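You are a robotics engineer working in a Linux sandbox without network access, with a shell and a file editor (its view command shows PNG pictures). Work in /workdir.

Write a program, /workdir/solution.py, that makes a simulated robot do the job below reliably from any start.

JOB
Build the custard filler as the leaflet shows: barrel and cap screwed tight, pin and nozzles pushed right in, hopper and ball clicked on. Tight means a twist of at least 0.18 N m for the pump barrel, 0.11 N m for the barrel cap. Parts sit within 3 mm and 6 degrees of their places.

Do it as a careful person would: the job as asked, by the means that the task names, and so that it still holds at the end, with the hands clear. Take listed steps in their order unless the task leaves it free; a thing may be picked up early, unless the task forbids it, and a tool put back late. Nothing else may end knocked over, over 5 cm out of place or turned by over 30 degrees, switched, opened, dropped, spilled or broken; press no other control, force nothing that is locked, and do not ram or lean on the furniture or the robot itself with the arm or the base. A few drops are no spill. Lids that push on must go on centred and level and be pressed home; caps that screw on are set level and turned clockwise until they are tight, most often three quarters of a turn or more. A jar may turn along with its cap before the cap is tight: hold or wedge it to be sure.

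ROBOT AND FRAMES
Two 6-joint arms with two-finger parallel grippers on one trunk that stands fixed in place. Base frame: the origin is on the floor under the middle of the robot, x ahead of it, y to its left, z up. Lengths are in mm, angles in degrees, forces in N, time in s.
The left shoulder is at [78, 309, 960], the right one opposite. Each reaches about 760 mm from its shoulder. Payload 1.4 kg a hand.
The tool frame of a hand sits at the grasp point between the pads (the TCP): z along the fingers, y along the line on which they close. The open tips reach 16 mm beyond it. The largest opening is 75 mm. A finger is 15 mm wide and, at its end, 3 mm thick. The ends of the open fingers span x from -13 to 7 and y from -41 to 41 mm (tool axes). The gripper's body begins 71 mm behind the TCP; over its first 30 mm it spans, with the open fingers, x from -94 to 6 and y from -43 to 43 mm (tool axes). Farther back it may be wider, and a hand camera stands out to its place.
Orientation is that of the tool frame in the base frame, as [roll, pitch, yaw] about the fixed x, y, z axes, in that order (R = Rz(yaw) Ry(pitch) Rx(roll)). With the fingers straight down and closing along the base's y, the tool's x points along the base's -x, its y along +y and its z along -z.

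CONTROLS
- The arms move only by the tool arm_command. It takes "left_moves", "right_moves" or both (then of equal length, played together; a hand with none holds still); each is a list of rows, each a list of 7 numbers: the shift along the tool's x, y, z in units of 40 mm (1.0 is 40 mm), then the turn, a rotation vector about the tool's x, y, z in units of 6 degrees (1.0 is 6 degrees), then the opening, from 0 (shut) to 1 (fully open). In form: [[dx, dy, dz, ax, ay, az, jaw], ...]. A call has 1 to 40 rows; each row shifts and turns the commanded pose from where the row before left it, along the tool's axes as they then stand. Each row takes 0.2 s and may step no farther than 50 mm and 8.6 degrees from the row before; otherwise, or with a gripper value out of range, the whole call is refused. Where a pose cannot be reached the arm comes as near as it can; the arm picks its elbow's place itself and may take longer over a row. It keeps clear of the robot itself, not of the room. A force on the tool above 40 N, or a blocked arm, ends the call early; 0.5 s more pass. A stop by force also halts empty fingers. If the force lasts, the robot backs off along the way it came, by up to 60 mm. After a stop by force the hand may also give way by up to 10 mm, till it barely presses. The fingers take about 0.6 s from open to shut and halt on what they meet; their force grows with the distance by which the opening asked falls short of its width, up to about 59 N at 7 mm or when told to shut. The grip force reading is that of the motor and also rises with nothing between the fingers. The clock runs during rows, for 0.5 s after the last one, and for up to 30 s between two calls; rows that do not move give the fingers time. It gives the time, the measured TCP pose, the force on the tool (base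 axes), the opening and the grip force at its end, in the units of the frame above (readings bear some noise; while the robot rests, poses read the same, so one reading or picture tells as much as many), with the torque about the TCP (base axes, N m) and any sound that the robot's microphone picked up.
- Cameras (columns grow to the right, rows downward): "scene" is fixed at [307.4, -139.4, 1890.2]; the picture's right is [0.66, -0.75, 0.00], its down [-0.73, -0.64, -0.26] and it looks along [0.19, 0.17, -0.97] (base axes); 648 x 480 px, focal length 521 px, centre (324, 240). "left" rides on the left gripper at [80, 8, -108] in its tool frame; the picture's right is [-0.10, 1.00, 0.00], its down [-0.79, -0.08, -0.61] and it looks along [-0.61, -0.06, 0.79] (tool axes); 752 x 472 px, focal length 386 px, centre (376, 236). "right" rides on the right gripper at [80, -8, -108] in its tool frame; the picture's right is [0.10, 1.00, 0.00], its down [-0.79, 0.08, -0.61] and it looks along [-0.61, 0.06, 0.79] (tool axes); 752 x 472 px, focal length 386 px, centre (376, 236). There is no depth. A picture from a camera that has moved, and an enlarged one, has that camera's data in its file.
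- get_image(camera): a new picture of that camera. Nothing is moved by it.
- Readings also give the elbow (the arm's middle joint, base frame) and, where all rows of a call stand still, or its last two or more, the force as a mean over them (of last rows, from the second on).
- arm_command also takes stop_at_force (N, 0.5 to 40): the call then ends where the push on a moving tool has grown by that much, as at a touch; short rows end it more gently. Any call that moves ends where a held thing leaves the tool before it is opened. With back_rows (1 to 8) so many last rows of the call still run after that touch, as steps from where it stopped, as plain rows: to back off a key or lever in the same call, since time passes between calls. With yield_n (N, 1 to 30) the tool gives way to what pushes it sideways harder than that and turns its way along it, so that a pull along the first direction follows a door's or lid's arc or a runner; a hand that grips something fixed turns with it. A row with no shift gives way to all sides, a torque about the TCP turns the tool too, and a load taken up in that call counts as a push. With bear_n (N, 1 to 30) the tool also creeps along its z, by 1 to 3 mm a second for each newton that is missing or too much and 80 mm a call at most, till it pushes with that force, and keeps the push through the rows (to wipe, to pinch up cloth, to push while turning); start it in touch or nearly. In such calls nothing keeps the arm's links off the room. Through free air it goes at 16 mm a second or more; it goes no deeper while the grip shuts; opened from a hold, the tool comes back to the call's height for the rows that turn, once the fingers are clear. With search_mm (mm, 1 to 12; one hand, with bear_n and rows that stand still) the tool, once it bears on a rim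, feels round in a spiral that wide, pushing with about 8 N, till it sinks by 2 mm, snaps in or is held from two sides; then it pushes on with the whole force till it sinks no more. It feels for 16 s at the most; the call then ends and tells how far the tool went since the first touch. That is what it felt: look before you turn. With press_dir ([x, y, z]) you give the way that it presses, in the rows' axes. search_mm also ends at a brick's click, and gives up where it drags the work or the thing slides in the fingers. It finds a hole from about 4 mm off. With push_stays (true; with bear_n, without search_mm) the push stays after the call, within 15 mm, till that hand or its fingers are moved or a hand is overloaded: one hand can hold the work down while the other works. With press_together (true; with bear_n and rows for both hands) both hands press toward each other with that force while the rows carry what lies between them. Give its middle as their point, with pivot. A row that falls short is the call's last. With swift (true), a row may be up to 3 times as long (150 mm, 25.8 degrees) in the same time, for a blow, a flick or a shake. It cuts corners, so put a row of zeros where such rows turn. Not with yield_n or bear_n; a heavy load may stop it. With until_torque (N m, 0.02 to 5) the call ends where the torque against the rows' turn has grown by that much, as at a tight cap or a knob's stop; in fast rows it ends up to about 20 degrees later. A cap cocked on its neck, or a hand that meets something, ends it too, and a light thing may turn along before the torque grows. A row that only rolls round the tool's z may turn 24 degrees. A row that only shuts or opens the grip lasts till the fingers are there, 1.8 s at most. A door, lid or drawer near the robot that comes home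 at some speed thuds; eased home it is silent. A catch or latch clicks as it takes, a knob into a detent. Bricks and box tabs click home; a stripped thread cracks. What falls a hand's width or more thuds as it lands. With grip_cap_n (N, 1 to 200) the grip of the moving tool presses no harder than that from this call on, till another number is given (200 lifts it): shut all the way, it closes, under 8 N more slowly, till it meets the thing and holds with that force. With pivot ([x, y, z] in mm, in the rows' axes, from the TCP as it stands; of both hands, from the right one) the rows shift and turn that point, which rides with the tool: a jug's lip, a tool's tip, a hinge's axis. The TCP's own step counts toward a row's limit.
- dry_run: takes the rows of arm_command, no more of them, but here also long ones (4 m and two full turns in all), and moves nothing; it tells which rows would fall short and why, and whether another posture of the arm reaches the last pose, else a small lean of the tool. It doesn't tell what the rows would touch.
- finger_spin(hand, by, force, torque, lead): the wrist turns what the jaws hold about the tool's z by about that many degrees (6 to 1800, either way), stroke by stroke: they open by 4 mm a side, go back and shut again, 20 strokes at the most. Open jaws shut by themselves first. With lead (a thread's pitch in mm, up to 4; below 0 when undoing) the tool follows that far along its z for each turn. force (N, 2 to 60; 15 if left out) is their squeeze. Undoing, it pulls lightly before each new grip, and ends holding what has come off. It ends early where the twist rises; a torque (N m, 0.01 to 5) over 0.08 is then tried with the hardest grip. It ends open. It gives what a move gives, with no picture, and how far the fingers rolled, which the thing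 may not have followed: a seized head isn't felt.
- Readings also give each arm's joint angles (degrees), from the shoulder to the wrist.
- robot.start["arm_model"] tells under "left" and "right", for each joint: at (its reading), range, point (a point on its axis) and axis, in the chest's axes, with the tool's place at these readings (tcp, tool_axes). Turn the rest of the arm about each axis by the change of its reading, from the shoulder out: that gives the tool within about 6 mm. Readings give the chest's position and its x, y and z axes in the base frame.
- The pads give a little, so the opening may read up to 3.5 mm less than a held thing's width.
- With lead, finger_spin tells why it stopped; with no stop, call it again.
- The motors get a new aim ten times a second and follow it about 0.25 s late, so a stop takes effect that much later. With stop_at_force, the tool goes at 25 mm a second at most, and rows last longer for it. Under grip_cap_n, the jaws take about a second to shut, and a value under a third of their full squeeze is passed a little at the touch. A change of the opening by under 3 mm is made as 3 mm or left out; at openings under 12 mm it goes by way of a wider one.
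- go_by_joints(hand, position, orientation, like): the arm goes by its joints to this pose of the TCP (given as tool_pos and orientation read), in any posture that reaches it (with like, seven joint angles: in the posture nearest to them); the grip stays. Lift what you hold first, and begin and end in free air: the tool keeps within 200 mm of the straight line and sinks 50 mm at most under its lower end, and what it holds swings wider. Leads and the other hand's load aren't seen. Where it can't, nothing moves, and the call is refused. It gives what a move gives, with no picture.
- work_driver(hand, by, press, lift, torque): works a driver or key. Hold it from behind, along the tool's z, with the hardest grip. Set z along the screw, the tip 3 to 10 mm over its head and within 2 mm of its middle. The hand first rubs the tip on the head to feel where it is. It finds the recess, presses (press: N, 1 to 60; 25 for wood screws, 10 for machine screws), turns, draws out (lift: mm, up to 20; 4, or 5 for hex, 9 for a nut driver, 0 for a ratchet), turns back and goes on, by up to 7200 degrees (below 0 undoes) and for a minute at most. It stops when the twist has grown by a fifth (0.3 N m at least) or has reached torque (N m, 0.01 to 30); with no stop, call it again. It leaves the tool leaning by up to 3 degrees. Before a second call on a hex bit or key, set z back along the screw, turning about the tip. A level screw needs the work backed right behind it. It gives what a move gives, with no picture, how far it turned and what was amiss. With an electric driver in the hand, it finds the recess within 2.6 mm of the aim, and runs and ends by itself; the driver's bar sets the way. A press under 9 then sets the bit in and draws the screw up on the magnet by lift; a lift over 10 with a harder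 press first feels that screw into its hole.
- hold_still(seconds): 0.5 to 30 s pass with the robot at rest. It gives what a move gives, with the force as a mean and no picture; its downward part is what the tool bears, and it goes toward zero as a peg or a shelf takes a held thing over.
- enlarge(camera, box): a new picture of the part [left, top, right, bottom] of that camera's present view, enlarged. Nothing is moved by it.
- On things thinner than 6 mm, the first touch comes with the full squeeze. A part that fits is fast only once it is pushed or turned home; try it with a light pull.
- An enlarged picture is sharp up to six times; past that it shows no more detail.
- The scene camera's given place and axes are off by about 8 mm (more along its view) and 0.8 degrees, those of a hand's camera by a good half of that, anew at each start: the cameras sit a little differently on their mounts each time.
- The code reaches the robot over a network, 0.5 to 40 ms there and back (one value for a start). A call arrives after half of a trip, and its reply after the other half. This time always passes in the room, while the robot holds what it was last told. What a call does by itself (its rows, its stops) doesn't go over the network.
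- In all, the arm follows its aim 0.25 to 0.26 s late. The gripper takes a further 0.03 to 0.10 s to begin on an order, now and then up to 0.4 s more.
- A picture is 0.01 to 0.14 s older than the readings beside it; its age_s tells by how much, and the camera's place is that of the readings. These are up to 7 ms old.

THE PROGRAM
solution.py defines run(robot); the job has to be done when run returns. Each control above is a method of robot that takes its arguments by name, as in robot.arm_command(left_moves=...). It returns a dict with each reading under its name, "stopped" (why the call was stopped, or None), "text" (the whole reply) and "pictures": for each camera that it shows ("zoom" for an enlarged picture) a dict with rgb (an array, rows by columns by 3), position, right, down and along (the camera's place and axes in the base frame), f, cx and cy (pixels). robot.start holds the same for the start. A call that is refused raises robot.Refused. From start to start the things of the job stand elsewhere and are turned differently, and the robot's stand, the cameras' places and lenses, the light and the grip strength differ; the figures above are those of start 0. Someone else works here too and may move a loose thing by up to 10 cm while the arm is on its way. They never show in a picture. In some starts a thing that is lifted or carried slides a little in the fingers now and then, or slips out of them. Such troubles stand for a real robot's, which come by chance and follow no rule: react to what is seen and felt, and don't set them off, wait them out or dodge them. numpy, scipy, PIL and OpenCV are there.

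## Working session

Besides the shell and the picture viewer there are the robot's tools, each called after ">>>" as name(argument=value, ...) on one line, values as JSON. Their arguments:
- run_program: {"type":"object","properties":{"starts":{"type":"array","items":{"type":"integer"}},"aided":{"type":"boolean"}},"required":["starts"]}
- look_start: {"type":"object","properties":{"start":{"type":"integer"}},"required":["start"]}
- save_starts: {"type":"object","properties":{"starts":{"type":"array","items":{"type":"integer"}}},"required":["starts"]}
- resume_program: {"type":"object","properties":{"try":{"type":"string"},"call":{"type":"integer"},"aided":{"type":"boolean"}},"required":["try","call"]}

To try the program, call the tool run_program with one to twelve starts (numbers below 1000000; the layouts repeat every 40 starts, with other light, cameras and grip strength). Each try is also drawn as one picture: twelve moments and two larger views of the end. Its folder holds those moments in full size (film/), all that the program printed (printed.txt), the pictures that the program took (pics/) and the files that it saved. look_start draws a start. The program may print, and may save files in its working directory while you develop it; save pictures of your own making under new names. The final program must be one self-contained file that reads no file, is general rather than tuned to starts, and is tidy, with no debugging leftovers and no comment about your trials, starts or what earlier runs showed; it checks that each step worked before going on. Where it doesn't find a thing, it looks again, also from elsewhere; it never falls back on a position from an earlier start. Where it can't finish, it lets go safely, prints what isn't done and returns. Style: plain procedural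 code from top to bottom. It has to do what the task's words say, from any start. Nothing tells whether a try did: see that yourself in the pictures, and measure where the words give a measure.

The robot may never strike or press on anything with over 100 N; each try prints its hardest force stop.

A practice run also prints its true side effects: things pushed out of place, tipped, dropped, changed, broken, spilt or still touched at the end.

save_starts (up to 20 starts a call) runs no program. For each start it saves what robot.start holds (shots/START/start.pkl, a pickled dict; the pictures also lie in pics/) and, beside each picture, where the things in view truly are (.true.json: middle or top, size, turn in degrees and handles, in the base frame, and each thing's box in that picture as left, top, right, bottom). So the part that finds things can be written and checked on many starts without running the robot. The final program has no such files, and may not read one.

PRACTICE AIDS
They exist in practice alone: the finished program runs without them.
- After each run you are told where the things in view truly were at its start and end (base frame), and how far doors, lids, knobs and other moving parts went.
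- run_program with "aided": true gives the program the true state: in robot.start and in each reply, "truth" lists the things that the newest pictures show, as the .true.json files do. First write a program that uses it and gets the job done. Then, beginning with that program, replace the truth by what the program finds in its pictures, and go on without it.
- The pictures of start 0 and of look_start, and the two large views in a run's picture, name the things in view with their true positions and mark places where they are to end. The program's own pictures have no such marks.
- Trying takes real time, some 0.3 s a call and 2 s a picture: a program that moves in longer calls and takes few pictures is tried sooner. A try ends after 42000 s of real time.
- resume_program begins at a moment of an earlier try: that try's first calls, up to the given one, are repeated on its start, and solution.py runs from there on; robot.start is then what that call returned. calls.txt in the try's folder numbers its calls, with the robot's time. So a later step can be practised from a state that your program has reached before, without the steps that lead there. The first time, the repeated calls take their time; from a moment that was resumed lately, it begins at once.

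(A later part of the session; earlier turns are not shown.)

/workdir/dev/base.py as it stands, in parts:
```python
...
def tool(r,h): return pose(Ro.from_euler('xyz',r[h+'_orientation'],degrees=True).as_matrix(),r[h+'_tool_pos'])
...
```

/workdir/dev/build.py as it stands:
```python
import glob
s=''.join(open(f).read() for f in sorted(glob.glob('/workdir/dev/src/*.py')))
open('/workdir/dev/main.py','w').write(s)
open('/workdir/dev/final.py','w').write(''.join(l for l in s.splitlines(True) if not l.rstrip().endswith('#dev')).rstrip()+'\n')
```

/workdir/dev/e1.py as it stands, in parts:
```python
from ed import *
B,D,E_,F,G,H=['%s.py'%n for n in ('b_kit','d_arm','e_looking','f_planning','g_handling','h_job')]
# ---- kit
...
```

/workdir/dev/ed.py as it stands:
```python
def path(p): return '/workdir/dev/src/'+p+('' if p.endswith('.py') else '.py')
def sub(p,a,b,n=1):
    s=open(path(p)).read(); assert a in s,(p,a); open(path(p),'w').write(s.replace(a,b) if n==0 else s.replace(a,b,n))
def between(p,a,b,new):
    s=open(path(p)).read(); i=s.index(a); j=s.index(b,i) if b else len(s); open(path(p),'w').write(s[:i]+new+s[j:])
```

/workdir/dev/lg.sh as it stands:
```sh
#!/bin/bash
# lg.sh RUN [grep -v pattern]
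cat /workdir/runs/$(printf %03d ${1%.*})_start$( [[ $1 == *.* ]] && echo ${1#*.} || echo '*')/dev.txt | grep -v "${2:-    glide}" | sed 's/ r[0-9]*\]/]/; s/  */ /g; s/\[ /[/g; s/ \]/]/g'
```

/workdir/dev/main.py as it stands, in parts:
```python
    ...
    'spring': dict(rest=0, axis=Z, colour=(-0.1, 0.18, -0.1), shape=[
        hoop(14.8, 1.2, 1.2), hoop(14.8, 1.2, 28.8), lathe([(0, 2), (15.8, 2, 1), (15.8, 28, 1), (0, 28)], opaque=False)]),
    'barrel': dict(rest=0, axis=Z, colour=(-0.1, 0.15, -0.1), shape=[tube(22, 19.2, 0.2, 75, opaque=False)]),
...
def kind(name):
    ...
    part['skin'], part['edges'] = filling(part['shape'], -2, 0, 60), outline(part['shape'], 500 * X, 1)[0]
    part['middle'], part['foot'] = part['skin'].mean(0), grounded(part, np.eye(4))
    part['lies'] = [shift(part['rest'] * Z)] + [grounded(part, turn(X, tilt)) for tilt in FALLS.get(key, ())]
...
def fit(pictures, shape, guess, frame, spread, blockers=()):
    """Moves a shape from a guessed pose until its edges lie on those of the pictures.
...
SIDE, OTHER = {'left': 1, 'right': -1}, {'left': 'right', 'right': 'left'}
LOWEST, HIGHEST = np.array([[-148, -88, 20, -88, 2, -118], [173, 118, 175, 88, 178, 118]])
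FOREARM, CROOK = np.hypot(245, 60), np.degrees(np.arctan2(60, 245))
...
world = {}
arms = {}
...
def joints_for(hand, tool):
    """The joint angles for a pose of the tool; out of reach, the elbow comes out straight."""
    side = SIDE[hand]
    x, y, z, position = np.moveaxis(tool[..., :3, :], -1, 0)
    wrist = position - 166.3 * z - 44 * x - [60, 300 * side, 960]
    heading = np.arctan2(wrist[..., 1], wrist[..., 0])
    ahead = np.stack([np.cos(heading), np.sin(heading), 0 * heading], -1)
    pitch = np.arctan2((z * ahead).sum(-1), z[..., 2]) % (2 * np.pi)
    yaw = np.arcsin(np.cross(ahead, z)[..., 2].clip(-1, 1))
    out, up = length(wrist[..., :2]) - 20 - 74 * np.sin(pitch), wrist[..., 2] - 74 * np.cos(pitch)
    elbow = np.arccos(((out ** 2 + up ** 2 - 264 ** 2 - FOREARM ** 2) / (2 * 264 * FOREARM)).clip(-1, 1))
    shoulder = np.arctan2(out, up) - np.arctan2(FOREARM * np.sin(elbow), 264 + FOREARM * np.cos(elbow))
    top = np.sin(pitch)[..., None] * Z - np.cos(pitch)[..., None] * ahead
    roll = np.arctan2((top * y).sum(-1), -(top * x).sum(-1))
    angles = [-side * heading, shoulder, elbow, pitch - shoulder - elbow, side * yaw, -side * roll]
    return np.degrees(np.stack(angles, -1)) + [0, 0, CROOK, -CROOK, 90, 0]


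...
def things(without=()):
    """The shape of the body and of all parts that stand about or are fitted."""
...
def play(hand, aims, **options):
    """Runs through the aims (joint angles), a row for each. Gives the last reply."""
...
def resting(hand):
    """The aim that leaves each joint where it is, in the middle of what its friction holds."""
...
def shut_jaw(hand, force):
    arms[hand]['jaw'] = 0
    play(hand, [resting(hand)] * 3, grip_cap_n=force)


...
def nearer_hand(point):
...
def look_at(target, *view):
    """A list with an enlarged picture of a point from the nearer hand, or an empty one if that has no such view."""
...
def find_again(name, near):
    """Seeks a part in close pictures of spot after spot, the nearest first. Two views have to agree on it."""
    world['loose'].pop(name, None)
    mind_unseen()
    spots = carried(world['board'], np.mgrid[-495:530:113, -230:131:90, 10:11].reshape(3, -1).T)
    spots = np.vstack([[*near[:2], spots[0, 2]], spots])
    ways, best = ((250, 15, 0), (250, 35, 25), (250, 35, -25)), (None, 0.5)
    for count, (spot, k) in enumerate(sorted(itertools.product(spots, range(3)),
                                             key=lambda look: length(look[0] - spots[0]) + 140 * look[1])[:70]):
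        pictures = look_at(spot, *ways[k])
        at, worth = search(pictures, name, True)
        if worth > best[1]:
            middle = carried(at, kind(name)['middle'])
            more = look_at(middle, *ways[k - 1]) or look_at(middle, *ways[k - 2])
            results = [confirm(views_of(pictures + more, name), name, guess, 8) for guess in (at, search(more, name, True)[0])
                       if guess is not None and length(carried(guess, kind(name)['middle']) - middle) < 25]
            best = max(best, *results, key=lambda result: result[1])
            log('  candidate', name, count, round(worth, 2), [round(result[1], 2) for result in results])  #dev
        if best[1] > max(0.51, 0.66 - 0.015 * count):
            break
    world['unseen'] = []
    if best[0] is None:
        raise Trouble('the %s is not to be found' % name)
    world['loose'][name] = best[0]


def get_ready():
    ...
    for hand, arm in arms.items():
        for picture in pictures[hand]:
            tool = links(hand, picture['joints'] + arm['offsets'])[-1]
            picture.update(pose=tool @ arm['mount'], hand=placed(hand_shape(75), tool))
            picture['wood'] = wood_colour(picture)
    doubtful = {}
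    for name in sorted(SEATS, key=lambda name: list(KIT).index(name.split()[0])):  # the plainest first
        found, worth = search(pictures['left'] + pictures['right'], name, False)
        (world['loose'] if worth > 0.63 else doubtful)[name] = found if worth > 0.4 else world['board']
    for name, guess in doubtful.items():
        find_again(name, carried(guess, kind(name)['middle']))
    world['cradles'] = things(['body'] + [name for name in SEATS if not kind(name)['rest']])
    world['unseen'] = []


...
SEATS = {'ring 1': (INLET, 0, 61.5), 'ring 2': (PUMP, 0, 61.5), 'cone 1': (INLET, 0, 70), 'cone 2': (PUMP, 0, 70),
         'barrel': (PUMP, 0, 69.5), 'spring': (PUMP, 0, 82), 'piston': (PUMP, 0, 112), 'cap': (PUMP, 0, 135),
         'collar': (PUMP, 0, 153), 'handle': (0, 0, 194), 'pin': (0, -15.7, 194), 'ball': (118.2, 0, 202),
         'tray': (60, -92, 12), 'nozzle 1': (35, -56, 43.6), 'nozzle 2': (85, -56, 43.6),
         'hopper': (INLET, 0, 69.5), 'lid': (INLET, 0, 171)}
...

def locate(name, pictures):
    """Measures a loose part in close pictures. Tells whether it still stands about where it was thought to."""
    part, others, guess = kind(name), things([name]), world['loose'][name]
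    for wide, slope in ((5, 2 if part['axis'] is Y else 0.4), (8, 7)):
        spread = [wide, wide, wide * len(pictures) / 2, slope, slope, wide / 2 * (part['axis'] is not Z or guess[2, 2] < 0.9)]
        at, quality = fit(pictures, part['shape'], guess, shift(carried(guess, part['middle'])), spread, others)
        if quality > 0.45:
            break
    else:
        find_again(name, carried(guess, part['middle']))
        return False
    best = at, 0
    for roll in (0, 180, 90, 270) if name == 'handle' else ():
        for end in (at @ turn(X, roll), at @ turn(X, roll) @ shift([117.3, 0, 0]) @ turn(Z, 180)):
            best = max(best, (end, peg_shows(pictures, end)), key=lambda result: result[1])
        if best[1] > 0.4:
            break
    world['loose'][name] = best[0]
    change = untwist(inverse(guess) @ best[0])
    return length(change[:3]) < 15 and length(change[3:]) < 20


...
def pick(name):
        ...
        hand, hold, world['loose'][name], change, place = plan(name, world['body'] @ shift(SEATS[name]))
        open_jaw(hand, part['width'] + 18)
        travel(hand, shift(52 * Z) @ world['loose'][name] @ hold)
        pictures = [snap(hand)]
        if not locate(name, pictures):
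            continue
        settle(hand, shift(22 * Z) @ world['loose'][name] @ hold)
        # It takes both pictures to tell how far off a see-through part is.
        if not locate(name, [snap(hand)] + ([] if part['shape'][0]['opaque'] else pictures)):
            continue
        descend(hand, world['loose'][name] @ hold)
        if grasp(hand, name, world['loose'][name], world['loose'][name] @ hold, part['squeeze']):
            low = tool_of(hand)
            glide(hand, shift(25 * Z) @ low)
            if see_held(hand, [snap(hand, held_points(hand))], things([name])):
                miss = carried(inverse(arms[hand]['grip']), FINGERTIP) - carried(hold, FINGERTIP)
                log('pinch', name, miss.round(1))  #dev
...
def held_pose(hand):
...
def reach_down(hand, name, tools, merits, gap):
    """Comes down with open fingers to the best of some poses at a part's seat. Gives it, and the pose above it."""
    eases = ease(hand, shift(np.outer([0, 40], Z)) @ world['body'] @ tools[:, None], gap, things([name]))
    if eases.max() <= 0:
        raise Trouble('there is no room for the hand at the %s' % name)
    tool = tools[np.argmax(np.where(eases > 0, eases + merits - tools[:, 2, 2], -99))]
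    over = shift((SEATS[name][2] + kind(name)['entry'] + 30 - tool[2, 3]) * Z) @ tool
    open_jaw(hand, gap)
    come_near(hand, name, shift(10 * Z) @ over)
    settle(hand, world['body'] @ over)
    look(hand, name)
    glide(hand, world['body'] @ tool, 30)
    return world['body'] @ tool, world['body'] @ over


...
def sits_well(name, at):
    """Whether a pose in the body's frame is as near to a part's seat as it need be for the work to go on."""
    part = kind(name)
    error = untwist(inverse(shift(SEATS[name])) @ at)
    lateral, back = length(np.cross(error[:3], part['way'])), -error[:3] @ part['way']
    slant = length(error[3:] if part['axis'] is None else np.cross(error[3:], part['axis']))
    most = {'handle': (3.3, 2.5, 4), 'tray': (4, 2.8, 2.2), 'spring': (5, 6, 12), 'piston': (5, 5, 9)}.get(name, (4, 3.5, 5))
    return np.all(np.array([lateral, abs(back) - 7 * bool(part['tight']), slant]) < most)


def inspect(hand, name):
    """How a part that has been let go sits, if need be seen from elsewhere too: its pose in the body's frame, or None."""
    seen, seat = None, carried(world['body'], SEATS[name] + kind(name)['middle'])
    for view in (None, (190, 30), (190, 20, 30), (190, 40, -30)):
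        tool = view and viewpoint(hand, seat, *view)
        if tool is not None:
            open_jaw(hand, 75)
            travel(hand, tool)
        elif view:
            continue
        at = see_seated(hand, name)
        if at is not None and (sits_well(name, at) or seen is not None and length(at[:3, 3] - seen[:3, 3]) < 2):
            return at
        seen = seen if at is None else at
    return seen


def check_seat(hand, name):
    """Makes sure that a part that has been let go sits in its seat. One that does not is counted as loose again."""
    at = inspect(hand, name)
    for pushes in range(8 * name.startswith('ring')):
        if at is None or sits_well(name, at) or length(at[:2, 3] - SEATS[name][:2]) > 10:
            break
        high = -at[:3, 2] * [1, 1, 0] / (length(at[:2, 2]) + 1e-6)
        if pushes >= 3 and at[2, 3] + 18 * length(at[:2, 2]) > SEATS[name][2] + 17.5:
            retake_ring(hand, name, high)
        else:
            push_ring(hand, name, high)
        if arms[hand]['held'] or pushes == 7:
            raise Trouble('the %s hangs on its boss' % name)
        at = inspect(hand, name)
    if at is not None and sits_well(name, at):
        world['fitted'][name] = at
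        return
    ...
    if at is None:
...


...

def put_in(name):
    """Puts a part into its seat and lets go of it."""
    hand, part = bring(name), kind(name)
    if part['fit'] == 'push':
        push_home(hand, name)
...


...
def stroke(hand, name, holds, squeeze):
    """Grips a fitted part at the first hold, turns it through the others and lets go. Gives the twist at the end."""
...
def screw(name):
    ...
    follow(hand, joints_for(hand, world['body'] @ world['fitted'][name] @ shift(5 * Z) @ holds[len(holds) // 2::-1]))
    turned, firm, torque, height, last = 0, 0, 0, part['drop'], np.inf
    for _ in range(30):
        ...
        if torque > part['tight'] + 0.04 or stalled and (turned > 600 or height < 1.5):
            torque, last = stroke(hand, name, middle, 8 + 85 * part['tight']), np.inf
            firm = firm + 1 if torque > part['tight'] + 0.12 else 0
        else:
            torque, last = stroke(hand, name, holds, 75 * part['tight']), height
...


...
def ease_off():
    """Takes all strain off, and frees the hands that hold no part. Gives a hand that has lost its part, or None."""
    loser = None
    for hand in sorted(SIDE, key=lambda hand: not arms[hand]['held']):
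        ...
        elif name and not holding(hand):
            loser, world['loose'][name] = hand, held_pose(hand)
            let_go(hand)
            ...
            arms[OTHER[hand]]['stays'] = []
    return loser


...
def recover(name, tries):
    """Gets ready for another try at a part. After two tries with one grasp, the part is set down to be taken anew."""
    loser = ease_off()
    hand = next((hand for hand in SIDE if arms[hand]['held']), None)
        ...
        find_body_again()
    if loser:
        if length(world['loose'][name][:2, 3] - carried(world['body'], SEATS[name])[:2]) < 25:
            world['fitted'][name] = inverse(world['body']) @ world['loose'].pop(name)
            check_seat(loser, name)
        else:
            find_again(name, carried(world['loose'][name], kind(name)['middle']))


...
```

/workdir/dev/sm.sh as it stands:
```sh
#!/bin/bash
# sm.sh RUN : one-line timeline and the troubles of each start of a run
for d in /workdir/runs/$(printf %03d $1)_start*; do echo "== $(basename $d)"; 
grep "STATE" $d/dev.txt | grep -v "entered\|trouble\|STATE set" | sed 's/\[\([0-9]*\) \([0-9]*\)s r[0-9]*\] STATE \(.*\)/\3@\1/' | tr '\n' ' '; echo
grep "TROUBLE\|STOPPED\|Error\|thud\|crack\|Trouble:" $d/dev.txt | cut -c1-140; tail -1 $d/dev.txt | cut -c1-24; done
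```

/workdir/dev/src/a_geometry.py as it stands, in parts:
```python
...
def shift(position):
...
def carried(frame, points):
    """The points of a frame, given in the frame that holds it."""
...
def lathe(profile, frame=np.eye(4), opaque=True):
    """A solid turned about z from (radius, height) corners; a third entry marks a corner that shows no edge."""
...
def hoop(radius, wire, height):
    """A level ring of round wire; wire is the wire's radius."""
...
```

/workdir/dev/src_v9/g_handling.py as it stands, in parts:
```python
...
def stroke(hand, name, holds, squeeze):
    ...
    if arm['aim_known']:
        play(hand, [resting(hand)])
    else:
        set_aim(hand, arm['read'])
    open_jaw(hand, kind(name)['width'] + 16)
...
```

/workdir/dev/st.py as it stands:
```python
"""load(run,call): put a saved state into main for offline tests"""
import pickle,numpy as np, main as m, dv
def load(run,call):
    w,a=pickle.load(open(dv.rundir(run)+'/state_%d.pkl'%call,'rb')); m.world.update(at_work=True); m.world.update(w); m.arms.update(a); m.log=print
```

```bash
cd /workdir/dev; for r in 64.8 64.11 61.4 61.12 61.19 61.7; do echo "== $r"; ./lg.sh $r | grep "stroke\|STATE set\|crack" | sed 's/\[\([0-9]*\) [0-9]*s\] stroke \([0-9.]*\) \([0-9]*\) twist \([-0-9.]*\).*/\2\/\3:\4/; s/.*STATE set/\n/' | sed 's/\(\.[0-9][0-9]\)[0-9]*\//\1\//' | tr '\n' ' '; echo; done; grep -h -i "barrel\|cap" ../runs/064_start8/*.txt | grep -i "tight\|N m\|twist" | grep -v stroke | head
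```

```text
== 64.8
  barrel 13.5/14:0.07 13.5/14:0.03 13.5/14:0.08 13.5/14:0.03 13.5/14:0.10 13.5/14:0.06 13.5/14:0.06 13.5/14:0.07 23.29/4:0.08 13.5/14:0.11 23.29/4:0.31 23.29/4:0.20 23.29/4:0.30 23.29/4:0.24 23.29/4:0.26 23.29/4:0.17 23.29/4:0.31 23.29/4:0.26 23.29/4:0.27 23.29/4:0.26 23.29/4:0.33 23.29/4:0.26 23.29/4:0.26 23.29/4:0.29 23.29/4:0.31 23.29/4:0.42   cap 8.25/14:0.08 8.25/14:0.05 8.25/14:0.08 8.25/14:0.07 8.25/14:0.07 8.25/14:0.08 8.25/14:0.13 8.25/14:0.10 8.25/14:0.15 17.35/4:0.32 17.35/4:0.41 
== 64.11
  barrel 13.5/14:0.03 13.5/14:0.04 13.5/14:0.07 13.5/14:0.05 13.5/14:0.06 13.5/14:0.05 13.5/14:0.08 13.5/14:0.06 13.5/14:0.05 13.5/14:0.27 23.29/4:0.42 23.29/4:0.34 
== 61.4
  barrel 13.5/20:0.13 13.5/20:0.10 13.5/20:0.09 13.5/20:0.02 13.5/20:0.13 13.5/20:0.04 13.5/20:0.01 23.4/4:0.77 23.4/4:0.42 
== 61.12
  barrel 13.5/16:0.09 13.5/16:0.07 13.5/16:0.02 13.5/16:0.10 13.5/16:0.04 13.5/16:0.06 13.5/16:0.07 13.5/16:0.01 23.4/4:0.55 23.4/4:0.47   cap 8.25/16:0.08 8.25/16:-0.01 8.25/16:0.07 8.25/16:0.08 8.25/16:0.05 8.25/16:0.05 8.25/16:0.07 8.25/16:0.17 14.3/4:0.14 14.3/4:0.19 14.3/4:0.24 14.3/4:0.17 14.3/4:0.23 14.3/4:0.20 14.3/4:0.24 14.3/4:0.28 
== 61.19
  barrel 13.5/16:0.11 13.5/16:0.06 13.5/16:0.06 13.5/16:0.15 13.5/16:0.07 13.5/16:0.04 13.5/16:0.09 13.5/16:0.11 23.4/4:0.54 23.4/4:0.41   cap 8.25/16:0.05 8.25/16:0.08 8.25/16:0.09 8.25/16:0.04 8.25/16:0.09 8.25/16:0.05 8.25/16:0.06 14.3/4:0.09 14.3/4:0.06 14.3/4:0.06 14.3/4:0.17 14.3/4:0.21 14.3/4:0.34 14.3/4:0.38 
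== 61.7
  barrel 13.5/15:0.06 13.5/15:0.08 13.5/15:0.06 13.5/15:0.10 13.5/15:0.07 13.5/15:0.09 13.5/15:0.04 13.5/15:0.08 13.5/15:0.15 13.5/15:0.08 13.5/15:0.08 23.4/4:0.51 23.4/4:0.39 
```

```bash
cd /workdir/dev; python3 - <<'E'
from ed import *
# elbow
sub('d_arm',"[[-148, -88, 20, -88, 2, -118]","[[-148, -88, 29, -88, 2, -118]")
sub('d_arm','''"""The joint angles for a pose of the tool; out of reach, the elbow comes out straight."""''',
 '''"""The joint angles for a pose of the tool. Out of reach, the elbow comes out a little past its limit."""''')
sub('d_arm',"/ (2 * 264 * FOREARM)).clip(-1, 1))","/ (2 * 264 * FOREARM)).clip(-1, 0.977))")
# shut jaw
sub('d_arm',"""    arms[hand]['jaw'] = 0
    play(hand, [resting(hand)] * 3, grip_cap_n=force)""","""    play(hand, [resting(hand)])
    arms[hand]['jaw'] = 0
    play(hand, [arms[hand]['aim']], grip_cap_n=force)""")
# spring
sub('b_kit',"hoop(14.8, 1.2, 1.2), hoop(14.8, 1.2, 28.8), lathe([(0, 2), (15.8, 2, 1), (15.8, 28, 1), (0, 28)], opaque=False)",
 "hoop(14.35, 1.16, 1.6), hoop(14.35, 1.16, 28.4), lathe([(0, 2.4), (15.3, 2.4, 1), (15.3, 27.6, 1), (0, 27.6)], opaque=False)")
sub('g_handling',"'spring': (5, 6, 12)","'spring': (7, 7, 12)")
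# locate
between('g_handling',"def locate(","    for roll in",'''def locate(name, pictures):
    """Measures a loose part in close pictures. Tells whether it still stands about where it was thought to."""
    part, others, guess, best = kind(name), things([name]), world['loose'][name], (None, 0)
    for wide, slope in ((5, 2 if part['axis'] is Y else 0.4), (8, 7)):
        spread = [wide, wide, wide * len(pictures) / 2, slope, slope, wide / 2 * (part['axis'] is not Z or guess[2, 2] < 0.9)]
        result = fit(pictures, part['shape'], guess, shift(carried(guess, part['middle'])), spread, others)
        best = result if result[1] > best[1] + 0.03 else best
        if best[1] > 0.45:
            break
    if best[1] < (0.45 if part['opaque'] else 0.37):
        find_again(name, carried(guess, part['middle']))
        return False
    at, best = best[0], (best[0], 0)
''')
sub('b_kit',"    part['middle'], part['foot'] =","    part['opaque'] = part['shape'][0]['opaque']\n    part['middle'], part['foot'] =")
sub('g_handling',"part['shape'][0]['opaque']","part['opaque']")
# find_again
sub('e_looking',"            more = look_at(middle, *ways[k - 1]) or look_at(middle, *ways[k - 2])\n",
"            more = next(filter(None, (look_at(middle, *way) for way in (ways[k - 1], ways[k - 2], (300, 22, 12), (300, 22, -12)))), [])\n")
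sub('e_looking',"            best = max(best, *results, key=lambda result: result[1])\n",
"            best = max([best] + [(at, worth * (1 if more else 0.85)) for at, worth in results], key=lambda result: result[1])\n")
sub('e_looking',"if best[1] > max(0.51, 0.66 - 0.015 * count):","if best[1] > max(0.59 if kind(name)['opaque'] else 0.51, 0.66 - 0.015 * count):")
sub('e_looking',"= found if worth > 0.4 else world['board']","= world['board'] if found is None else found")
# reach_down
sub('g_handling',"np.outer([0, 40], Z)) @ world['body'] @ tools[:, None], gap","np.outer([0, 30, 65], Z)) @ world['body'] @ tools[:, None], gap")
sub('g_handling',"np.where(eases > 0, eases + merits - tools[:, 2, 2], -99)","np.where(eases > 0, eases + 5 * eases.clip(0, 0.4) + merits - tools[:, 2, 2], -99)")
# inspect / recheck
sub('g_handling',"    for view in (None, (190, 30), (190, 20, 30), (190, 40, -30)):\n","    for view in (None, (190, 30), (190, 20, 30), (190, 40, -30))[not here:]:\n")
sub('g_handling',"def inspect(hand, name):","def inspect(hand, name, here):")
sub('g_handling','''"""How a part that has been let go sits, if need be seen from elsewhere too: its pose in the body's frame, or None."""''',
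 '''"""How a part that has been let go sits, seen from here or from elsewhere: its pose in the body's frame, or None."""''')
sub('g_handling',"def check_seat(hand, name):","def check_seat(hand, name, here=True):")
sub('g_handling',"    at = inspect(hand, name)\n    for pushes","    at = inspect(hand, name, here)\n    for pushes")
sub('g_handling',"        at = inspect(hand, name)\n","        at = inspect(hand, name, True)\n")
sub('h_job',"                put_in(name)\n","                put_in(name)\n            else:\n                check_seat(nearer_hand(carried(world['body'], SEATS[name])), name, False)\n")
sub('h_job',"            check_seat(loser, name)\n","")
sub('h_job','''Gives a hand that has lost its part, or None."""
    loser = None''','''Tells whether a hand has lost its part."""
    lost = False''')
sub('h_job',"loser, world['loose'][name] = hand, held_pose(hand)","lost, world['loose'][name] = True, held_pose(hand)")
sub('h_job',"return loser","return lost")
sub('h_job',"    loser = ease_off()","    lost = ease_off()")
sub('h_job',"    if loser:","    if lost:")
# screw
sub('g_handling',"turned, firm, torque, height, last = 0, 0, 0, part['drop'], np.inf","turned, firm, torque, height, last, more = 0, 0, 0, part['drop'], np.inf, 0")
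sub('g_handling',"stroke(hand, name, middle, 8 + 85 * part['tight']), np.inf\n            firm = firm + 1 if torque > part['tight'] + 0.12 else 0\n",
 "stroke(hand, name, middle, 8 + 85 * part['tight'] + more), np.inf\n            firm = firm + 1 if torque > part['tight'] + 0.12 else 0\n            more = min(more + 2.5 * (firm == 0 and torque > part['tight'] - 0.02), 50 * part['tight'])\n")
E
python3 build.py; python3 t23.py 64.8 64.13 61.4; timeout 500 python3 t13.py 61.4 70 | tail -30
```

```text
64.8 23s hopper 0.80/0 lid 0.82/0 tray 0.86/0 handle 0.70/494 cap 0.90/0 ball 0.78/0 ring 1 0.85/0 ring 2 0.74/1 collar 0.82/0 cone 1 0.82/0 cone 2 0.82/0 pin 0.70/0 nozzle 1 0.76/0 nozzle 2 0.74/0 piston 0.88/0 spring 0.77/1 barrel 0.72/0
64.13 22s hopper 0.83/0 lid 0.78/0 tray 0.85/0 handle 0.80/6 cap 0.84/0 ball 0.81/0 ring 1 0.84/0 ring 2 0.74/0 collar 0.79/0 cone 1 0.87/0 cone 2 0.87/0 pin 0.62/3 nozzle 1 0.78/0 nozzle 2 0.74/0 piston 0.85/0 spring 0.77/2 barrel 0.63/6
61.4 20s hopper 0.80/2 lid 0.81/1 tray 0.88/0 handle 0.76/183 cap 0.87/2 ball 0.83/2 ring 1 0.93/3 ring 2 0.92/3 collar 0.86/1 cone 1 0.87/2 cone 2 0.85/3 pin 0.67/0 nozzle 1 0.78/1 nozzle 2 0.67/0 piston 0.82/2 spring 0.75/1 barrel 0.76/4
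13 pictures; peak MB 520
[18, 18, 21, 21, 18, 18, 21, 24, 24, 24, 24, 24, 24]
[ 415. -374.  747.   -0.   -0. -138.]
ring 1 at [567. -61. 757.] src [1.09 1.12] tgt [-1.    1.11] both [-1.    1.11] right tilt 30  1.6s
ring 2 at [632.  -3. 756.] src [0.95 0.95] tgt [-1.    1.12] both [-1.    0.95] right tilt 50  1.4s
cone 1 at [ 466. -153.  747.] src [1.1  1.14] tgt [-1.    1.11] both [-1.    1.11] right tilt 22  1.2s
cone 2 at [ 513. -113.  747.] src [1.08 1.13] tgt [-1.    1.12] both [-1.    1.12] right tilt 22  1.1s
barrel at [688. -78. 747.] src [-1.    0.91] tgt [-1.    1.15] both [-1.    0.91] right tilt 54  0.6s
spring at [ 277. -511.  745.] src [-1.    1.14] tgt [-1.    1.12] both [-1.    1.12] right tilt 22  1.2s
piston at [ 550. -200.  748.] src [0.13 1.15] tgt [-1.    1.15] both [-1.    1.15] right tilt 22  0.8s
cap at [ 617. -138.  749.] src [-1.    1.09] tgt [-1.    1.11] both [-1.    1.09] right tilt 38  0.8s
collar at [ 222. -558.  746.] src [-1.    1.12] tgt [-1.   1.1] both [-1.    1.09] right tilt 22  1.3s
handle at [ 151. -743.  760.] src [-1.    1.15] tgt [-1.    1.15] both [-1. -1.] right tilt 18 [  70. -468.  755.] 0.9s
pin at [  82. -530.  767.] src [-1.    1.13] tgt [-1.    0.95] both [-1.    0.65] right tilt 33  0.4s
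ball at [ 164. -608.  744.] src [-1.    1.12] tgt [-1.    1.12] both [-1.    1.12] right tilt 22  0.8s
tray at [ 306. -591.  747.] src [-1.    1.13] tgt [-1.    1.09] both [-1.    0.55] right tilt 22  0.1s
nozzle 1 at [ 157. -501.  767.] src [-1.   0.8] tgt [-1.    0.97] both [-1. -1.] right tilt 20 [ 149. -557.  757.] 8.1s
nozzle 2 at [ 210. -457.  767.] src [-1.    0.28] tgt [-1.    0.11] both [-1. -1.] right tilt 50 [ 236. -534.  757.] 8.2s
hopper at [ 750. -167.  748.] src [-1.    0.79] tgt [-1.    1.14] both [-1. -1.] right tilt 62 [ 612. -145.  747.] 8.1s
lid at [ 638. -268.  749.] src [-1.    1.11] tgt [-1.    1.12] both [-1.    1.11] right tilt 38  0.6s
```

```bash
cd /workdir/dev; python3 go.py
```

```text
(no output)
```

>>> run_program(starts=[14,15,16,18], aided=true)

```text
start 14: the program ran to its end; ended at 1182 s after 922 calls; force stops 0; side effects: none; picture: runs/065_start14/film.png
truly, at the start (base frame, mm): filler body middle [514.0, -51.0, 855.0], turned -89.0 degrees; valve cone middle [423.0, 194.0, 764.0], turned -89.0 degrees; seal ring middle [419.0, 354.0, 763.0], turned -89.0 degrees; valve cone middle [424.0, 134.0, 764.0], turned -89.0 degrees; seal ring middle [421.0, 269.0, 763.0], turned -89.0 degrees; return spring middle [569.0, -243.0, 767.0], turned -89.0 degrees; piston middle [514.0, 166.0, 788.0], turned -89.0 degrees; dose collar middle [570.0, -313.0, 759.0], turned -89.0 degrees; pump handle middle [658.0, -421.0, 776.0], turned -89.0 degrees; pivot pin middle [475.0, -400.0, 772.0], turned -89.0 degrees; drip catcher middle [654.0, -271.0, 761.0], turned -89.0 degrees; filling nozzle middle [469.0, -255.0, 772.0], turned -89.0 degrees; filling nozzle middle [471.0, -325.0, 772.0], turned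 -89.0 degrees; hopper top middle [623.0, 189.0, 767.0], turned -89.0 degrees; pump barrel middle [509.0, 346.0, 789.0], turned -89.0 degrees; barrel cap middle [511.0, 256.0, 761.0], turned -89.0 degrees
truly, at the end (base frame, mm): filler body middle [514.0, -51.0, 855.0], turned -89.0 degrees; valve cone middle [561.0, -119.0, 834.0], turned -121.0 degrees; seal ring middle [561.0, -118.0, 818.0], turned -166.0 degrees; seal ring middle [557.0, 31.0, 818.0], turned -148.0 degrees; return spring middle [560.0, -118.0, 849.0], turned -60.0 degrees; piston middle [560.0, -118.0, 900.0], turned -107.0 degrees; dose collar middle [560.0, -118.0, 912.0], turned -95.0 degrees; pump handle middle [658.0, -421.0, 776.0], turned -89.0 degrees; pivot pin middle [475.0, -399.0, 772.0], turned -89.0 degrees; drip catcher middle [654.0, -271.0, 761.0], turned -89.0 degrees; filling nozzle middle [469.0, -255.0, 772.0], turned -89.0 degrees; filling nozzle middle [471.0, -325.0, 772.0], turned -89.0 degrees; hopper top middle [623.0, 189.0, 767.0], turned -89.0 degrees; pump barrel middle [561.0, -118.0, 859.0], turned -87.0 degrees; barrel cap middle [561.0, -118.0, 896.0], turned -97.0 degrees; ball grip middle [572.0, -388.0, 767.0], turned -89.0 degrees
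Stopped: the handle is out of reach.
Not done: handle, pin, ball, tray, nozzle 1, nozzle 2, hopper, lid.

start 15: the program ran to its end; ended at 1502 s after 1283 calls; force stops 0; side effects: none; picture: runs/065_start15/film.png
truly, at the start (base frame, mm): filler body middle [496.0, 28.0, 855.0], turned -91.0 degrees; valve cone middle [414.0, 277.0, 764.0], turned -91.0 degrees; seal ring middle [415.0, 437.0, 763.0], turned -91.0 degrees; valve cone middle [413.0, 217.0, 764.0], turned -91.0 degrees; seal ring middle [415.0, 352.0, 763.0], turned -91.0 degrees; return spring middle [544.0, -165.0, 767.0], turned -91.0 degrees; piston middle [503.0, 246.0, 788.0], turned -91.0 degrees; dose collar middle [543.0, -235.0, 759.0], turned -91.0 degrees; pump handle middle [627.0, -346.0, 776.0], turned -91.0 degrees; pivot pin middle [445.0, -319.0, 772.0], turned -91.0 degrees; drip catcher middle [629.0, -196.0, 761.0], turned -91.0 degrees; filling nozzle middle [444.0, -174.0, 772.0], turned -91.0 degrees; filling nozzle middle [443.0, -244.0, 772.0], turned -91.0 degrees; hopper top middle [614.0, 265.0, 767.0], turned -91.0 degrees; pump barrel middle [505.0, 426.0, 789.0], turned -91.0 degrees; barrel cap middle [504.0, 336.0, 761.0], turned -91.0 degrees
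truly, at the end (base frame, mm): filler body middle [496.0, 28.0, 855.0], turned -91.0 degrees; seal ring middle [541.0, -40.0, 818.0], turned -136.0 degrees; valve cone middle [543.0, 110.0, 834.0], turned -102.0 degrees; seal ring middle [543.0, 111.0, 818.0], turned -123.0 degrees; return spring middle [540.0, -40.0, 849.0], turned -57.0 degrees; piston middle [540.0, -40.0, 900.0], turned -108.0 degrees; dose collar middle [541.0, -40.0, 912.0], turned -122.0 degrees; pump handle middle [540.0, -28.0, 953.0], turned -91.0 degrees; pivot pin middle [530.0, 31.0, 945.0], turned -93.0 degrees; drip catcher middle [629.0, -196.0, 761.0], turned -91.0 degrees; filling nozzle middle [444.0, -173.0, 772.0], turned -91.0 degrees; filling nozzle middle [443.0, -243.0, 772.0], turned -91.0 degrees; hopper top middle [614.0, 265.0, 767.0], turned -91.0 degrees; pump barrel middle [541.0, -40.0, 859.0], turned -94.0 degrees; barrel cap middle [541.0, -40.0, 896.0], turned -105.0 degrees; ball grip middle [543.0, -310.0, 767.0], turned -91.0 degrees
Stopped: there is no room for the right hand on the body.
Not done: pin, ball, tray, nozzle 1, nozzle 2, hopper, lid.

start 16: the program ran to its end; ended at 2032 s after 1645 calls; force stops 0; side effects: none; picture: runs/065_start16/film.png
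truly, at the start (base frame, mm): filler body middle [510.0, 34.0, 855.0], turned -91.0 degrees; valve cone middle [428.0, 282.0, 764.0], turned -91.0 degrees; seal ring middle [430.0, 442.0, 763.0], turned -91.0 degrees; valve cone middle [427.0, 222.0, 764.0], turned -91.0 degrees; seal ring middle [429.0, 357.0, 763.0], turned -91.0 degrees; return spring middle [557.0, -159.0, 767.0], turned -91.0 degrees; piston middle [517.0, 251.0, 788.0], turned -91.0 degrees; dose collar middle [556.0, -229.0, 759.0], turned -91.0 degrees; pump handle middle [640.0, -341.0, 776.0], turned -91.0 degrees; pivot pin middle [458.0, -313.0, 772.0], turned -91.0 degrees; drip catcher middle [642.0, -190.0, 761.0], turned -91.0 degrees; filling nozzle middle [457.0, -168.0, 772.0], turned -91.0 degrees; filling nozzle middle [456.0, -238.0, 772.0], turned -91.0 degrees; hopper top middle [627.0, 270.0, 767.0], turned -91.0 degrees; pump barrel middle [519.0, 431.0, 789.0], turned -91.0 degrees; barrel cap middle [518.0, 341.0, 761.0], turned -91.0 degrees
truly, at the end (base frame, mm): filler body middle [514.0, 33.0, 855.0], turned -91.0 degrees; seal ring middle [558.0, -35.0, 818.0], turned -155.0 degrees; valve cone middle [559.0, -34.0, 834.0], turned -35.0 degrees; seal ring middle [560.0, 115.0, 818.0], turned -115.0 degrees; return spring middle [558.0, -33.0, 849.0], turned -76.0 degrees; piston middle [558.0, -35.0, 900.0], turned -114.0 degrees; dose collar middle [558.0, -34.0, 912.0], turned -127.0 degrees; pump handle middle [558.0, -23.0, 953.0], turned -91.0 degrees; pivot pin middle [555.0, 36.0, 945.0], turned -90.0 degrees; drip catcher middle [466.0, -24.0, 773.0], turned -90.0 degrees; filling nozzle middle [484.0, 1.0, 796.0], turned -90.0 degrees; filling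 nozzle middle [484.0, -49.0, 796.0], turned -90.0 degrees; hopper top middle [560.0, 116.0, 938.0], turned -113.0 degrees; pump barrel middle [558.0, -34.0, 859.0], turned -117.0 degrees; barrel cap middle [558.0, -34.0, 896.0], turned -106.0 degrees; ball grip middle [557.0, -82.0, 968.0], turned -70.0 degrees
The custard filler is built.

start 18: the program ran to its end; ended at 1377 s after 1137 calls; force stops 0; side effects: none; picture: runs/065_start18/film.png
truly, at the start (base frame, mm): filler body middle [504.0, 34.0, 855.0], turned -89.0 degrees; valve cone middle [415.0, 281.0, 764.0], turned -89.0 degrees; seal ring middle [413.0, 441.0, 763.0], turned -89.0 degrees; valve cone middle [416.0, 221.0, 764.0], turned -89.0 degrees; seal ring middle [414.0, 356.0, 763.0], turned -89.0 degrees; return spring middle [556.0, -158.0, 767.0], turned -89.0 degrees; piston middle [506.0, 252.0, 788.0], turned -89.0 degrees; dose collar middle [557.0, -228.0, 759.0], turned -89.0 degrees; pump handle middle [644.0, -337.0, 776.0], turned -89.0 degrees; pivot pin middle [462.0, -314.0, 772.0], turned -89.0 degrees; drip catcher middle [642.0, -186.0, 761.0], turned -89.0 degrees; filling nozzle middle [457.0, -169.0, 772.0], turned -89.0 degrees; filling nozzle middle [458.0, -239.0, 772.0], turned -89.0 degrees; hopper top middle [615.0, 273.0, 767.0], turned -89.0 degrees; pump barrel middle [503.0, 432.0, 789.0], turned -89.0 degrees; barrel cap middle [504.0, 342.0, 761.0], turned -89.0 degrees
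truly, at the end (base frame, mm): filler body middle [504.0, 34.0, 855.0], turned -89.0 degrees; valve cone middle [551.0, -33.0, 834.0], turned -30.0 degrees; seal ring middle [549.0, -33.0, 818.0], turned -177.0 degrees; valve cone middle [548.0, 117.0, 834.0], turned -100.0 degrees; seal ring middle [548.0, 118.0, 818.0], turned -106.0 degrees; return spring middle [550.0, -34.0, 849.0], turned -76.0 degrees; piston middle [549.0, -33.0, 900.0], turned -95.0 degrees; dose collar middle [549.0, -33.0, 912.0], turned -129.0 degrees; pump handle middle [549.0, -21.0, 953.0], turned -90.0 degrees; pivot pin middle [536.0, 38.0, 945.0], turned -91.0 degrees; drip catcher middle [642.0, -186.0, 761.0], turned -89.0 degrees; filling nozzle middle [457.0, -169.0, 772.0], turned -89.0 degrees; filling nozzle middle [458.0, -239.0, 772.0], turned -89.0 degrees; hopper top middle [616.0, 273.0, 767.0], turned -89.0 degrees; pump barrel middle [550.0, -33.0, 859.0], turned -94.0 degrees; barrel cap middle [550.0, -33.0, 896.0], turned -104.0 degrees
Stopped: there is no room for the right hand on the body.
Not done: pin, ball, tray, nozzle 1, nozzle 2, hopper, lid.
```

```bash
cd /workdir/dev; ./sm.sh 65
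```

```text
== 065_start14
ready@88 ring 1@186 ring 2@231 cone 1@279 cone 2@352 barrel@561 spring@597 piston@636 cap@850 collar@895 
[183 255s r367] STOPPED stopped in row 3 (left hand): the held thing left the tool; the commanded pose is now the measured one
[378 479s r648] TROUBLE the barrel has left the fingers 
[822 1035s r1438] STOPPED stopped in row 12 (right hand): the held thing left the tool; the commanded pose is now the measured one
[903 1123s r1589] TROUBLE the handle is out of reach 
[906 1132s r1602] TROUBLE the handle is out of reach 
[909 1142s r1616] TROUBLE the handle is out of reach 
[912 1151s r1629] TROUBLE the handle is out of reach 
[915 1160s r1643] TROUBLE the handle is out of reach 
[918 1169s r1657] TROUBLE the handle is out of reach 
[921 1178s r1664]     gl
== 065_start15
ready@75 ring 1@123 ring 2@182 cone 1@221 cone 2@263 barrel@500 spring@538 piston@584 cap@760 collar@799 handle@864 
[959 1188s r1937] TROUBLE the pin has left the fingers 
[979 1216s r1999] TROUBLE the pin does not sit right 
[1087 1318s r2148] TROUBLE the pin cannot be taken up 
[1195 1415s r2301] TROUBLE the pin cannot be taken up 
[1273 1489s r2432] TROUBLE there is no room for the right hand on the body 
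[1276 1492s r2446] TROUBLE there is no room for the right hand on the body 
[1282 1498s r2463]     g
== 065_start16
ready@75 ring 1@223 ring 2@267 cone 1@305 cone 2@350 barrel@523 spring@578 piston@627 cap@800 collar@848 handle@908 pin@1015 ball@1071 tray@1136 nozzle 1@1329 nozzle 2@1534 hopper@1583 lid@1641 
[1480 1832s r3748] TROUBLE the nozzle 2 does not go into its seat 
[1644 2028s r4252]     g
== 065_start18
ready@75 ring 1@115 ring 2@160 cone 1@197 cone 2@239 barrel@639 spring@675 piston@719 cap@901 collar@942 handle@998 
[590 746s r1141] TROUBLE the barrel does not screw tight 
[1068 1296s r2135] TROUBLE the pin has left the fingers 
[1088 1324s r2188] TROUBLE the pin does not sit right 
[1121 1358s r2241] TROUBLE there is no room for the right hand on the body 
[1124 1361s r2253] TROUBLE there is no room for the right hand on the body 
[1127 1364s r2267] TROUBLE there is no room for the right hand on the body 
[1130 1367s r2279] TROUBLE there is no room for the right hand on the body 
[1136 1372s r2297]     g
```

```bash
cd /workdir/dev; ./lg.sh 65.18 "    glide\|fit body" | awk '/STATE handle/{f=1} f' | cut -c1-190 | head -90
```

```text
[998 1208s] STATE handle
[998 1208s] grasp pin right tilt 34 2.17 True
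[1002 1214s] fit pin [1002] q 0.63 d [-1.2 -0.8 1.8 -0. -0.2 0.3]
[1006 1218s] fit pin [1006] q 0.59 d [-0.3 0.8 -0. 0. 0.1 0.1]
[1008 1220s] pick miss [0.8 -0.8 0.2 0. 0.1 -0.3]
[1010 1222s] gap 24.8 for 17.5 [0.9 -0.7 -0.3 0. 0.3 -0.2]
[1013 1225s] grasp pin right tilt 34 2.17 True
[1017 1228s] fit pin [1017] q 0.62 d [0.7 -0.8 0.9 -0. -0.2 -0.]
[1021 1232s] fit pin [1021] q 0.57 d [-1. 1. -0.5 0. 0.1 0.2]
[1023 1234s] pick miss [-0.9 0.4 0.2 0.1 -0.2 -0.1]
[1025 1236s] gap 16.3 for 17.5 [-1.7 0.1 0.1 0.2 -0.2 -0.2]
[1028 1238s] fit pin [1028] q 0.39 d [0. -0. 0. 0. -0. 0.]
[1028 1238s] fit pin [1028] q 0.53 d [-0.4 0. 0.1 0.1 -0. 0.1]
[1028 1238s] pinch pin [0. 1.1 0.8]
[1032 1244s] fit pin [1032] q 0.52 d [0. -0. 0. -0. 0. -0.]
[1032 1244s] fit pin [1032] q 0.54 d [-0.4 0.1 0.6 -0. -0. -0.]
[1032 1244s] look pin [6.60e+00 -1.06e+02 2.19e+01 2.00e-01 -5.00e-01 1.00e-01] verr [0.2 1.4 -0.]
[1038 1249s] fit pin [1038] q 0.53 d [0. 0. -0. -0. 0. -0.]
[1038 1249s] fit pin [1038] q 0.55 d [-0.1 0.1 0.2 -0. -0. -0.]
[1038 1249s] look pin [0.6 -51.7 -0.7 -0.3 -0.3 -0.2] verr [0.3 1.6 0.2]
[1039 1252s] dip 0.0 [0.6 -35.9 -0.9 -0.7 -0.3 0.3]
[1042 1253s] fit pin [1042] q 0.53 d [0. 0. -0. -0. 0. -0.]
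[1042 1253s] fit pin [1042] q 0.55 d [0. 0. -0.5 0.2 -1. 0.3]
[1042 1253s] look pin [0.7 -36.5 -0.4 0. -0.3 -0.7] verr [0.2 0.8 0.6]
[1042 1253s] STATE entered pin
[1046 1266s] holding [0.9 3.7 4.8 -0.3 -0.3 -0.] [0.8 0.7 30.3]
[1047 1270s] rock [2.3 -34.3 0.3 -0.2 -0.6 -0.1]
[1050 1271s] fit pin [1050] q 0.54 d [0. 0. -0. -0. 0. -0.]
[1050 1271s] fit pin [1050] q 0.55 d [0.1 0.1 0.2 -0.1 1.2 -0.2]
[1050 1271s] look pin [1.1 -36.4 0.6 -0.4 -0.3 0.3] verr [0.4 0.9 0.5]
[1050 1271s] PUSH 4 [1.1 -36.4 0.6 -0.4 -0.3 0.3] [-6.77 -1.8 -0.67] 25.0
[1050 1271s] TRUTH body [504.0, 34.0, 855.0] -89.0 0 [('pivot pin', [1, -40, 194], 1, 89)]
[1051 1276s] rock [1.6 -33. 1. 0.2 -0.3 0.]
[1054 1277s] fit pin [1054] q 0.53 d [-0. 0. -0. -0. 0. -0.]
[1054 1277s] fit pin [1054] q 0.54 d [0.1 0.1 -0. -0.1 0.4 -0.1]
[1054 1277s] look pin [0.8 -34. 0.4 0.2 -0.3 0.1] verr [0.2 1.2 0.4]
[1054 1277s] PUSH 8 [0.8 -34. 0.4 0.2 -0.3 0.1] [-7.43 -0.34 -0.39] 51.0
[1054 1277s] TRUTH body [504.0, 34.0, 855.0] -89.0 0 [('pivot pin', [1, -38, 194], 1, 89)]
[1055 1282s] rock [1.7 -18.2 1. 2.5 0.1 -1.2]
[1058 1283s] fit pin [1058] q 0.51 d [-0. 0. -0. -0. 0. -0.]
[1058 1283s] fit pin [1058] q 0.53 d [0. 0.1 0.1 -0.1 0.6 -0.1]
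[1058 1283s] look pin [0.7 -18.3 0.1 1.9 0.1 -0.8] verr [-0. 1. 0.5]
[1058 1283s] PUSH 12 [0.7 -18.3 0.1 1.9 0.1 -0.8] [-7.93 1.5 -2.56] 70.0
[1058 1283s] TRUTH body [504.0, 34.0, 855.0] -89.0 0 [('pivot pin', [1, -22, 194], 0, 91)]
[1059 1288s] rock [2.4 -6.8 0.5 1.5 -0.4 -1.4]
[1062 1289s] fit pin [1062] q 0.43 d [-0. 0. 0. -0. 0. -0.]
[1062 1289s] fit pin [1062] q 0.55 d [0. 0. 0.2 0.1 2. 0.1]
[1062 1289s] look pin [0.7 -8.3 0.4 -0.5 -0.3 -0.3] verr [-0.3 1. 0.3]
[1062 1289s] PUSH 16 [0.7 -8.3 0.4 -0.5 -0.3 -0.3] [-14.53 0.47 -1.79] 101.0
[1062 1289s] TRUTH body [504.0, 34.0, 855.0] -89.0 0 [('pivot pin', [1, -12, 194], 0, 89)]
[1066 1294s] pick miss [-3.6 2.8 -1.1 -0.4 -0.3 -0.1]
[1068 1296s] gap 0.0 for 17.5 [-10.1 7.8 -6.9 -1.2 -1.4 -0.1]
[1068 1296s] TROUBLE the pin has left the fingers 
[1068 1296s] STATE trouble
[1083 1320s] look pin 
[1083 1320s] fit pin [1083] q 0.63 d [-1.2 -9.6 -0.8 3.8 0.3 -2.9]
[1083 1320s] SEATED pin 0.63 [-1.5 -9.5 -1.2 3.8 0.3 -2.9] verr [0. -0.3 0.6]
[1088 1324s] look pin 
[1088 1324s] fit pin [1088] q 0.58 d [-1.6 -9.3 -0.9 3.1 0.3 -3.1]
[1088 1324s] SEATED pin 0.58 [-2. -9.3 -1.3 3.1 0.3 -3.1] verr [-0.4 -0.1 0.4]
[1088 1324s] TROUBLE the pin does not sit right 
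[1088 1324s] STATE trouble
[1091 1327s] grasp pin left tilt 34 2.19 True
[1095 1334s] fit pin [1095] q 0.59 d [0.7 -0. -1.1 -0. -0.4 -0.5]
[1099 1337s] fit pin [1099] q 0.59 d [0.2 -0.3 0.3 0. 0.2 -0.1]
[1101 1340s] pick miss [-0.4 0.3 0.4 -0.1 0.1 -0.1]
[1103 1342s] gap 26.9 for 17.5 [-0.4 0.3 0.6 -0.1 -0. -0.3]
[1106 1345s] grasp pin left tilt 34 2.23 True
[1110 1348s] fit pin [1110] q 0.60 d [-0.2 0.3 -0.3 0. 0. -0.5]
[1114 1351s] fit pin [1114] q 0.59 d [0.5 -0.4 0.2 -0. 0. 0.3]
[1116 1354s] pick miss [4.2 -0.2 4.2 -0.5 0.8 0.1]
[1118 1356s] gap 16.7 for 17.5 [3.5 0.1 3.6 -0.8 0.6 -0.8]
[1121 1358s] fit pin [1121] q 0.28 d [0. 0. -0. 0. -0. 0.]
[1121 1358s] fit pin [1121] q 0.49 d [0.3 -0.3 -0.2 -0.8 2.8 -1.1]
[1121 1358s] fit pin [1121] q 0.49 d [0.3 -0.2 -0.3 -1.1 2.9 -1.6]
[1121 1358s] fit pin [1121] q 0.49 d [0.2 -0.2 -0.1 -1.1 2.9 -1.6]
[1121 1358s] pinch pin [-0.3 -0.4 -5.1]
[1121 1358s] STATE entered pin
[1121 1358s] TROUBLE there is no room for the right hand on the body 
[1121 1358s] STATE trouble
[1124 1361s] STATE entered pin
[1124 1361s] TROUBLE there is no room for the right hand on the body 
[1124 1361s] STATE trouble
[1127 1364s] STATE entered pin
[1127 1364s] TROUBLE there is no room for the right hand on the body 
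[1127 1364s] STATE trouble
[1130 1367s] STATE entered pin
[1130 1367s] TROUBLE there is no room for the right hand on the body 
[1130 1367s] STATE trouble
```

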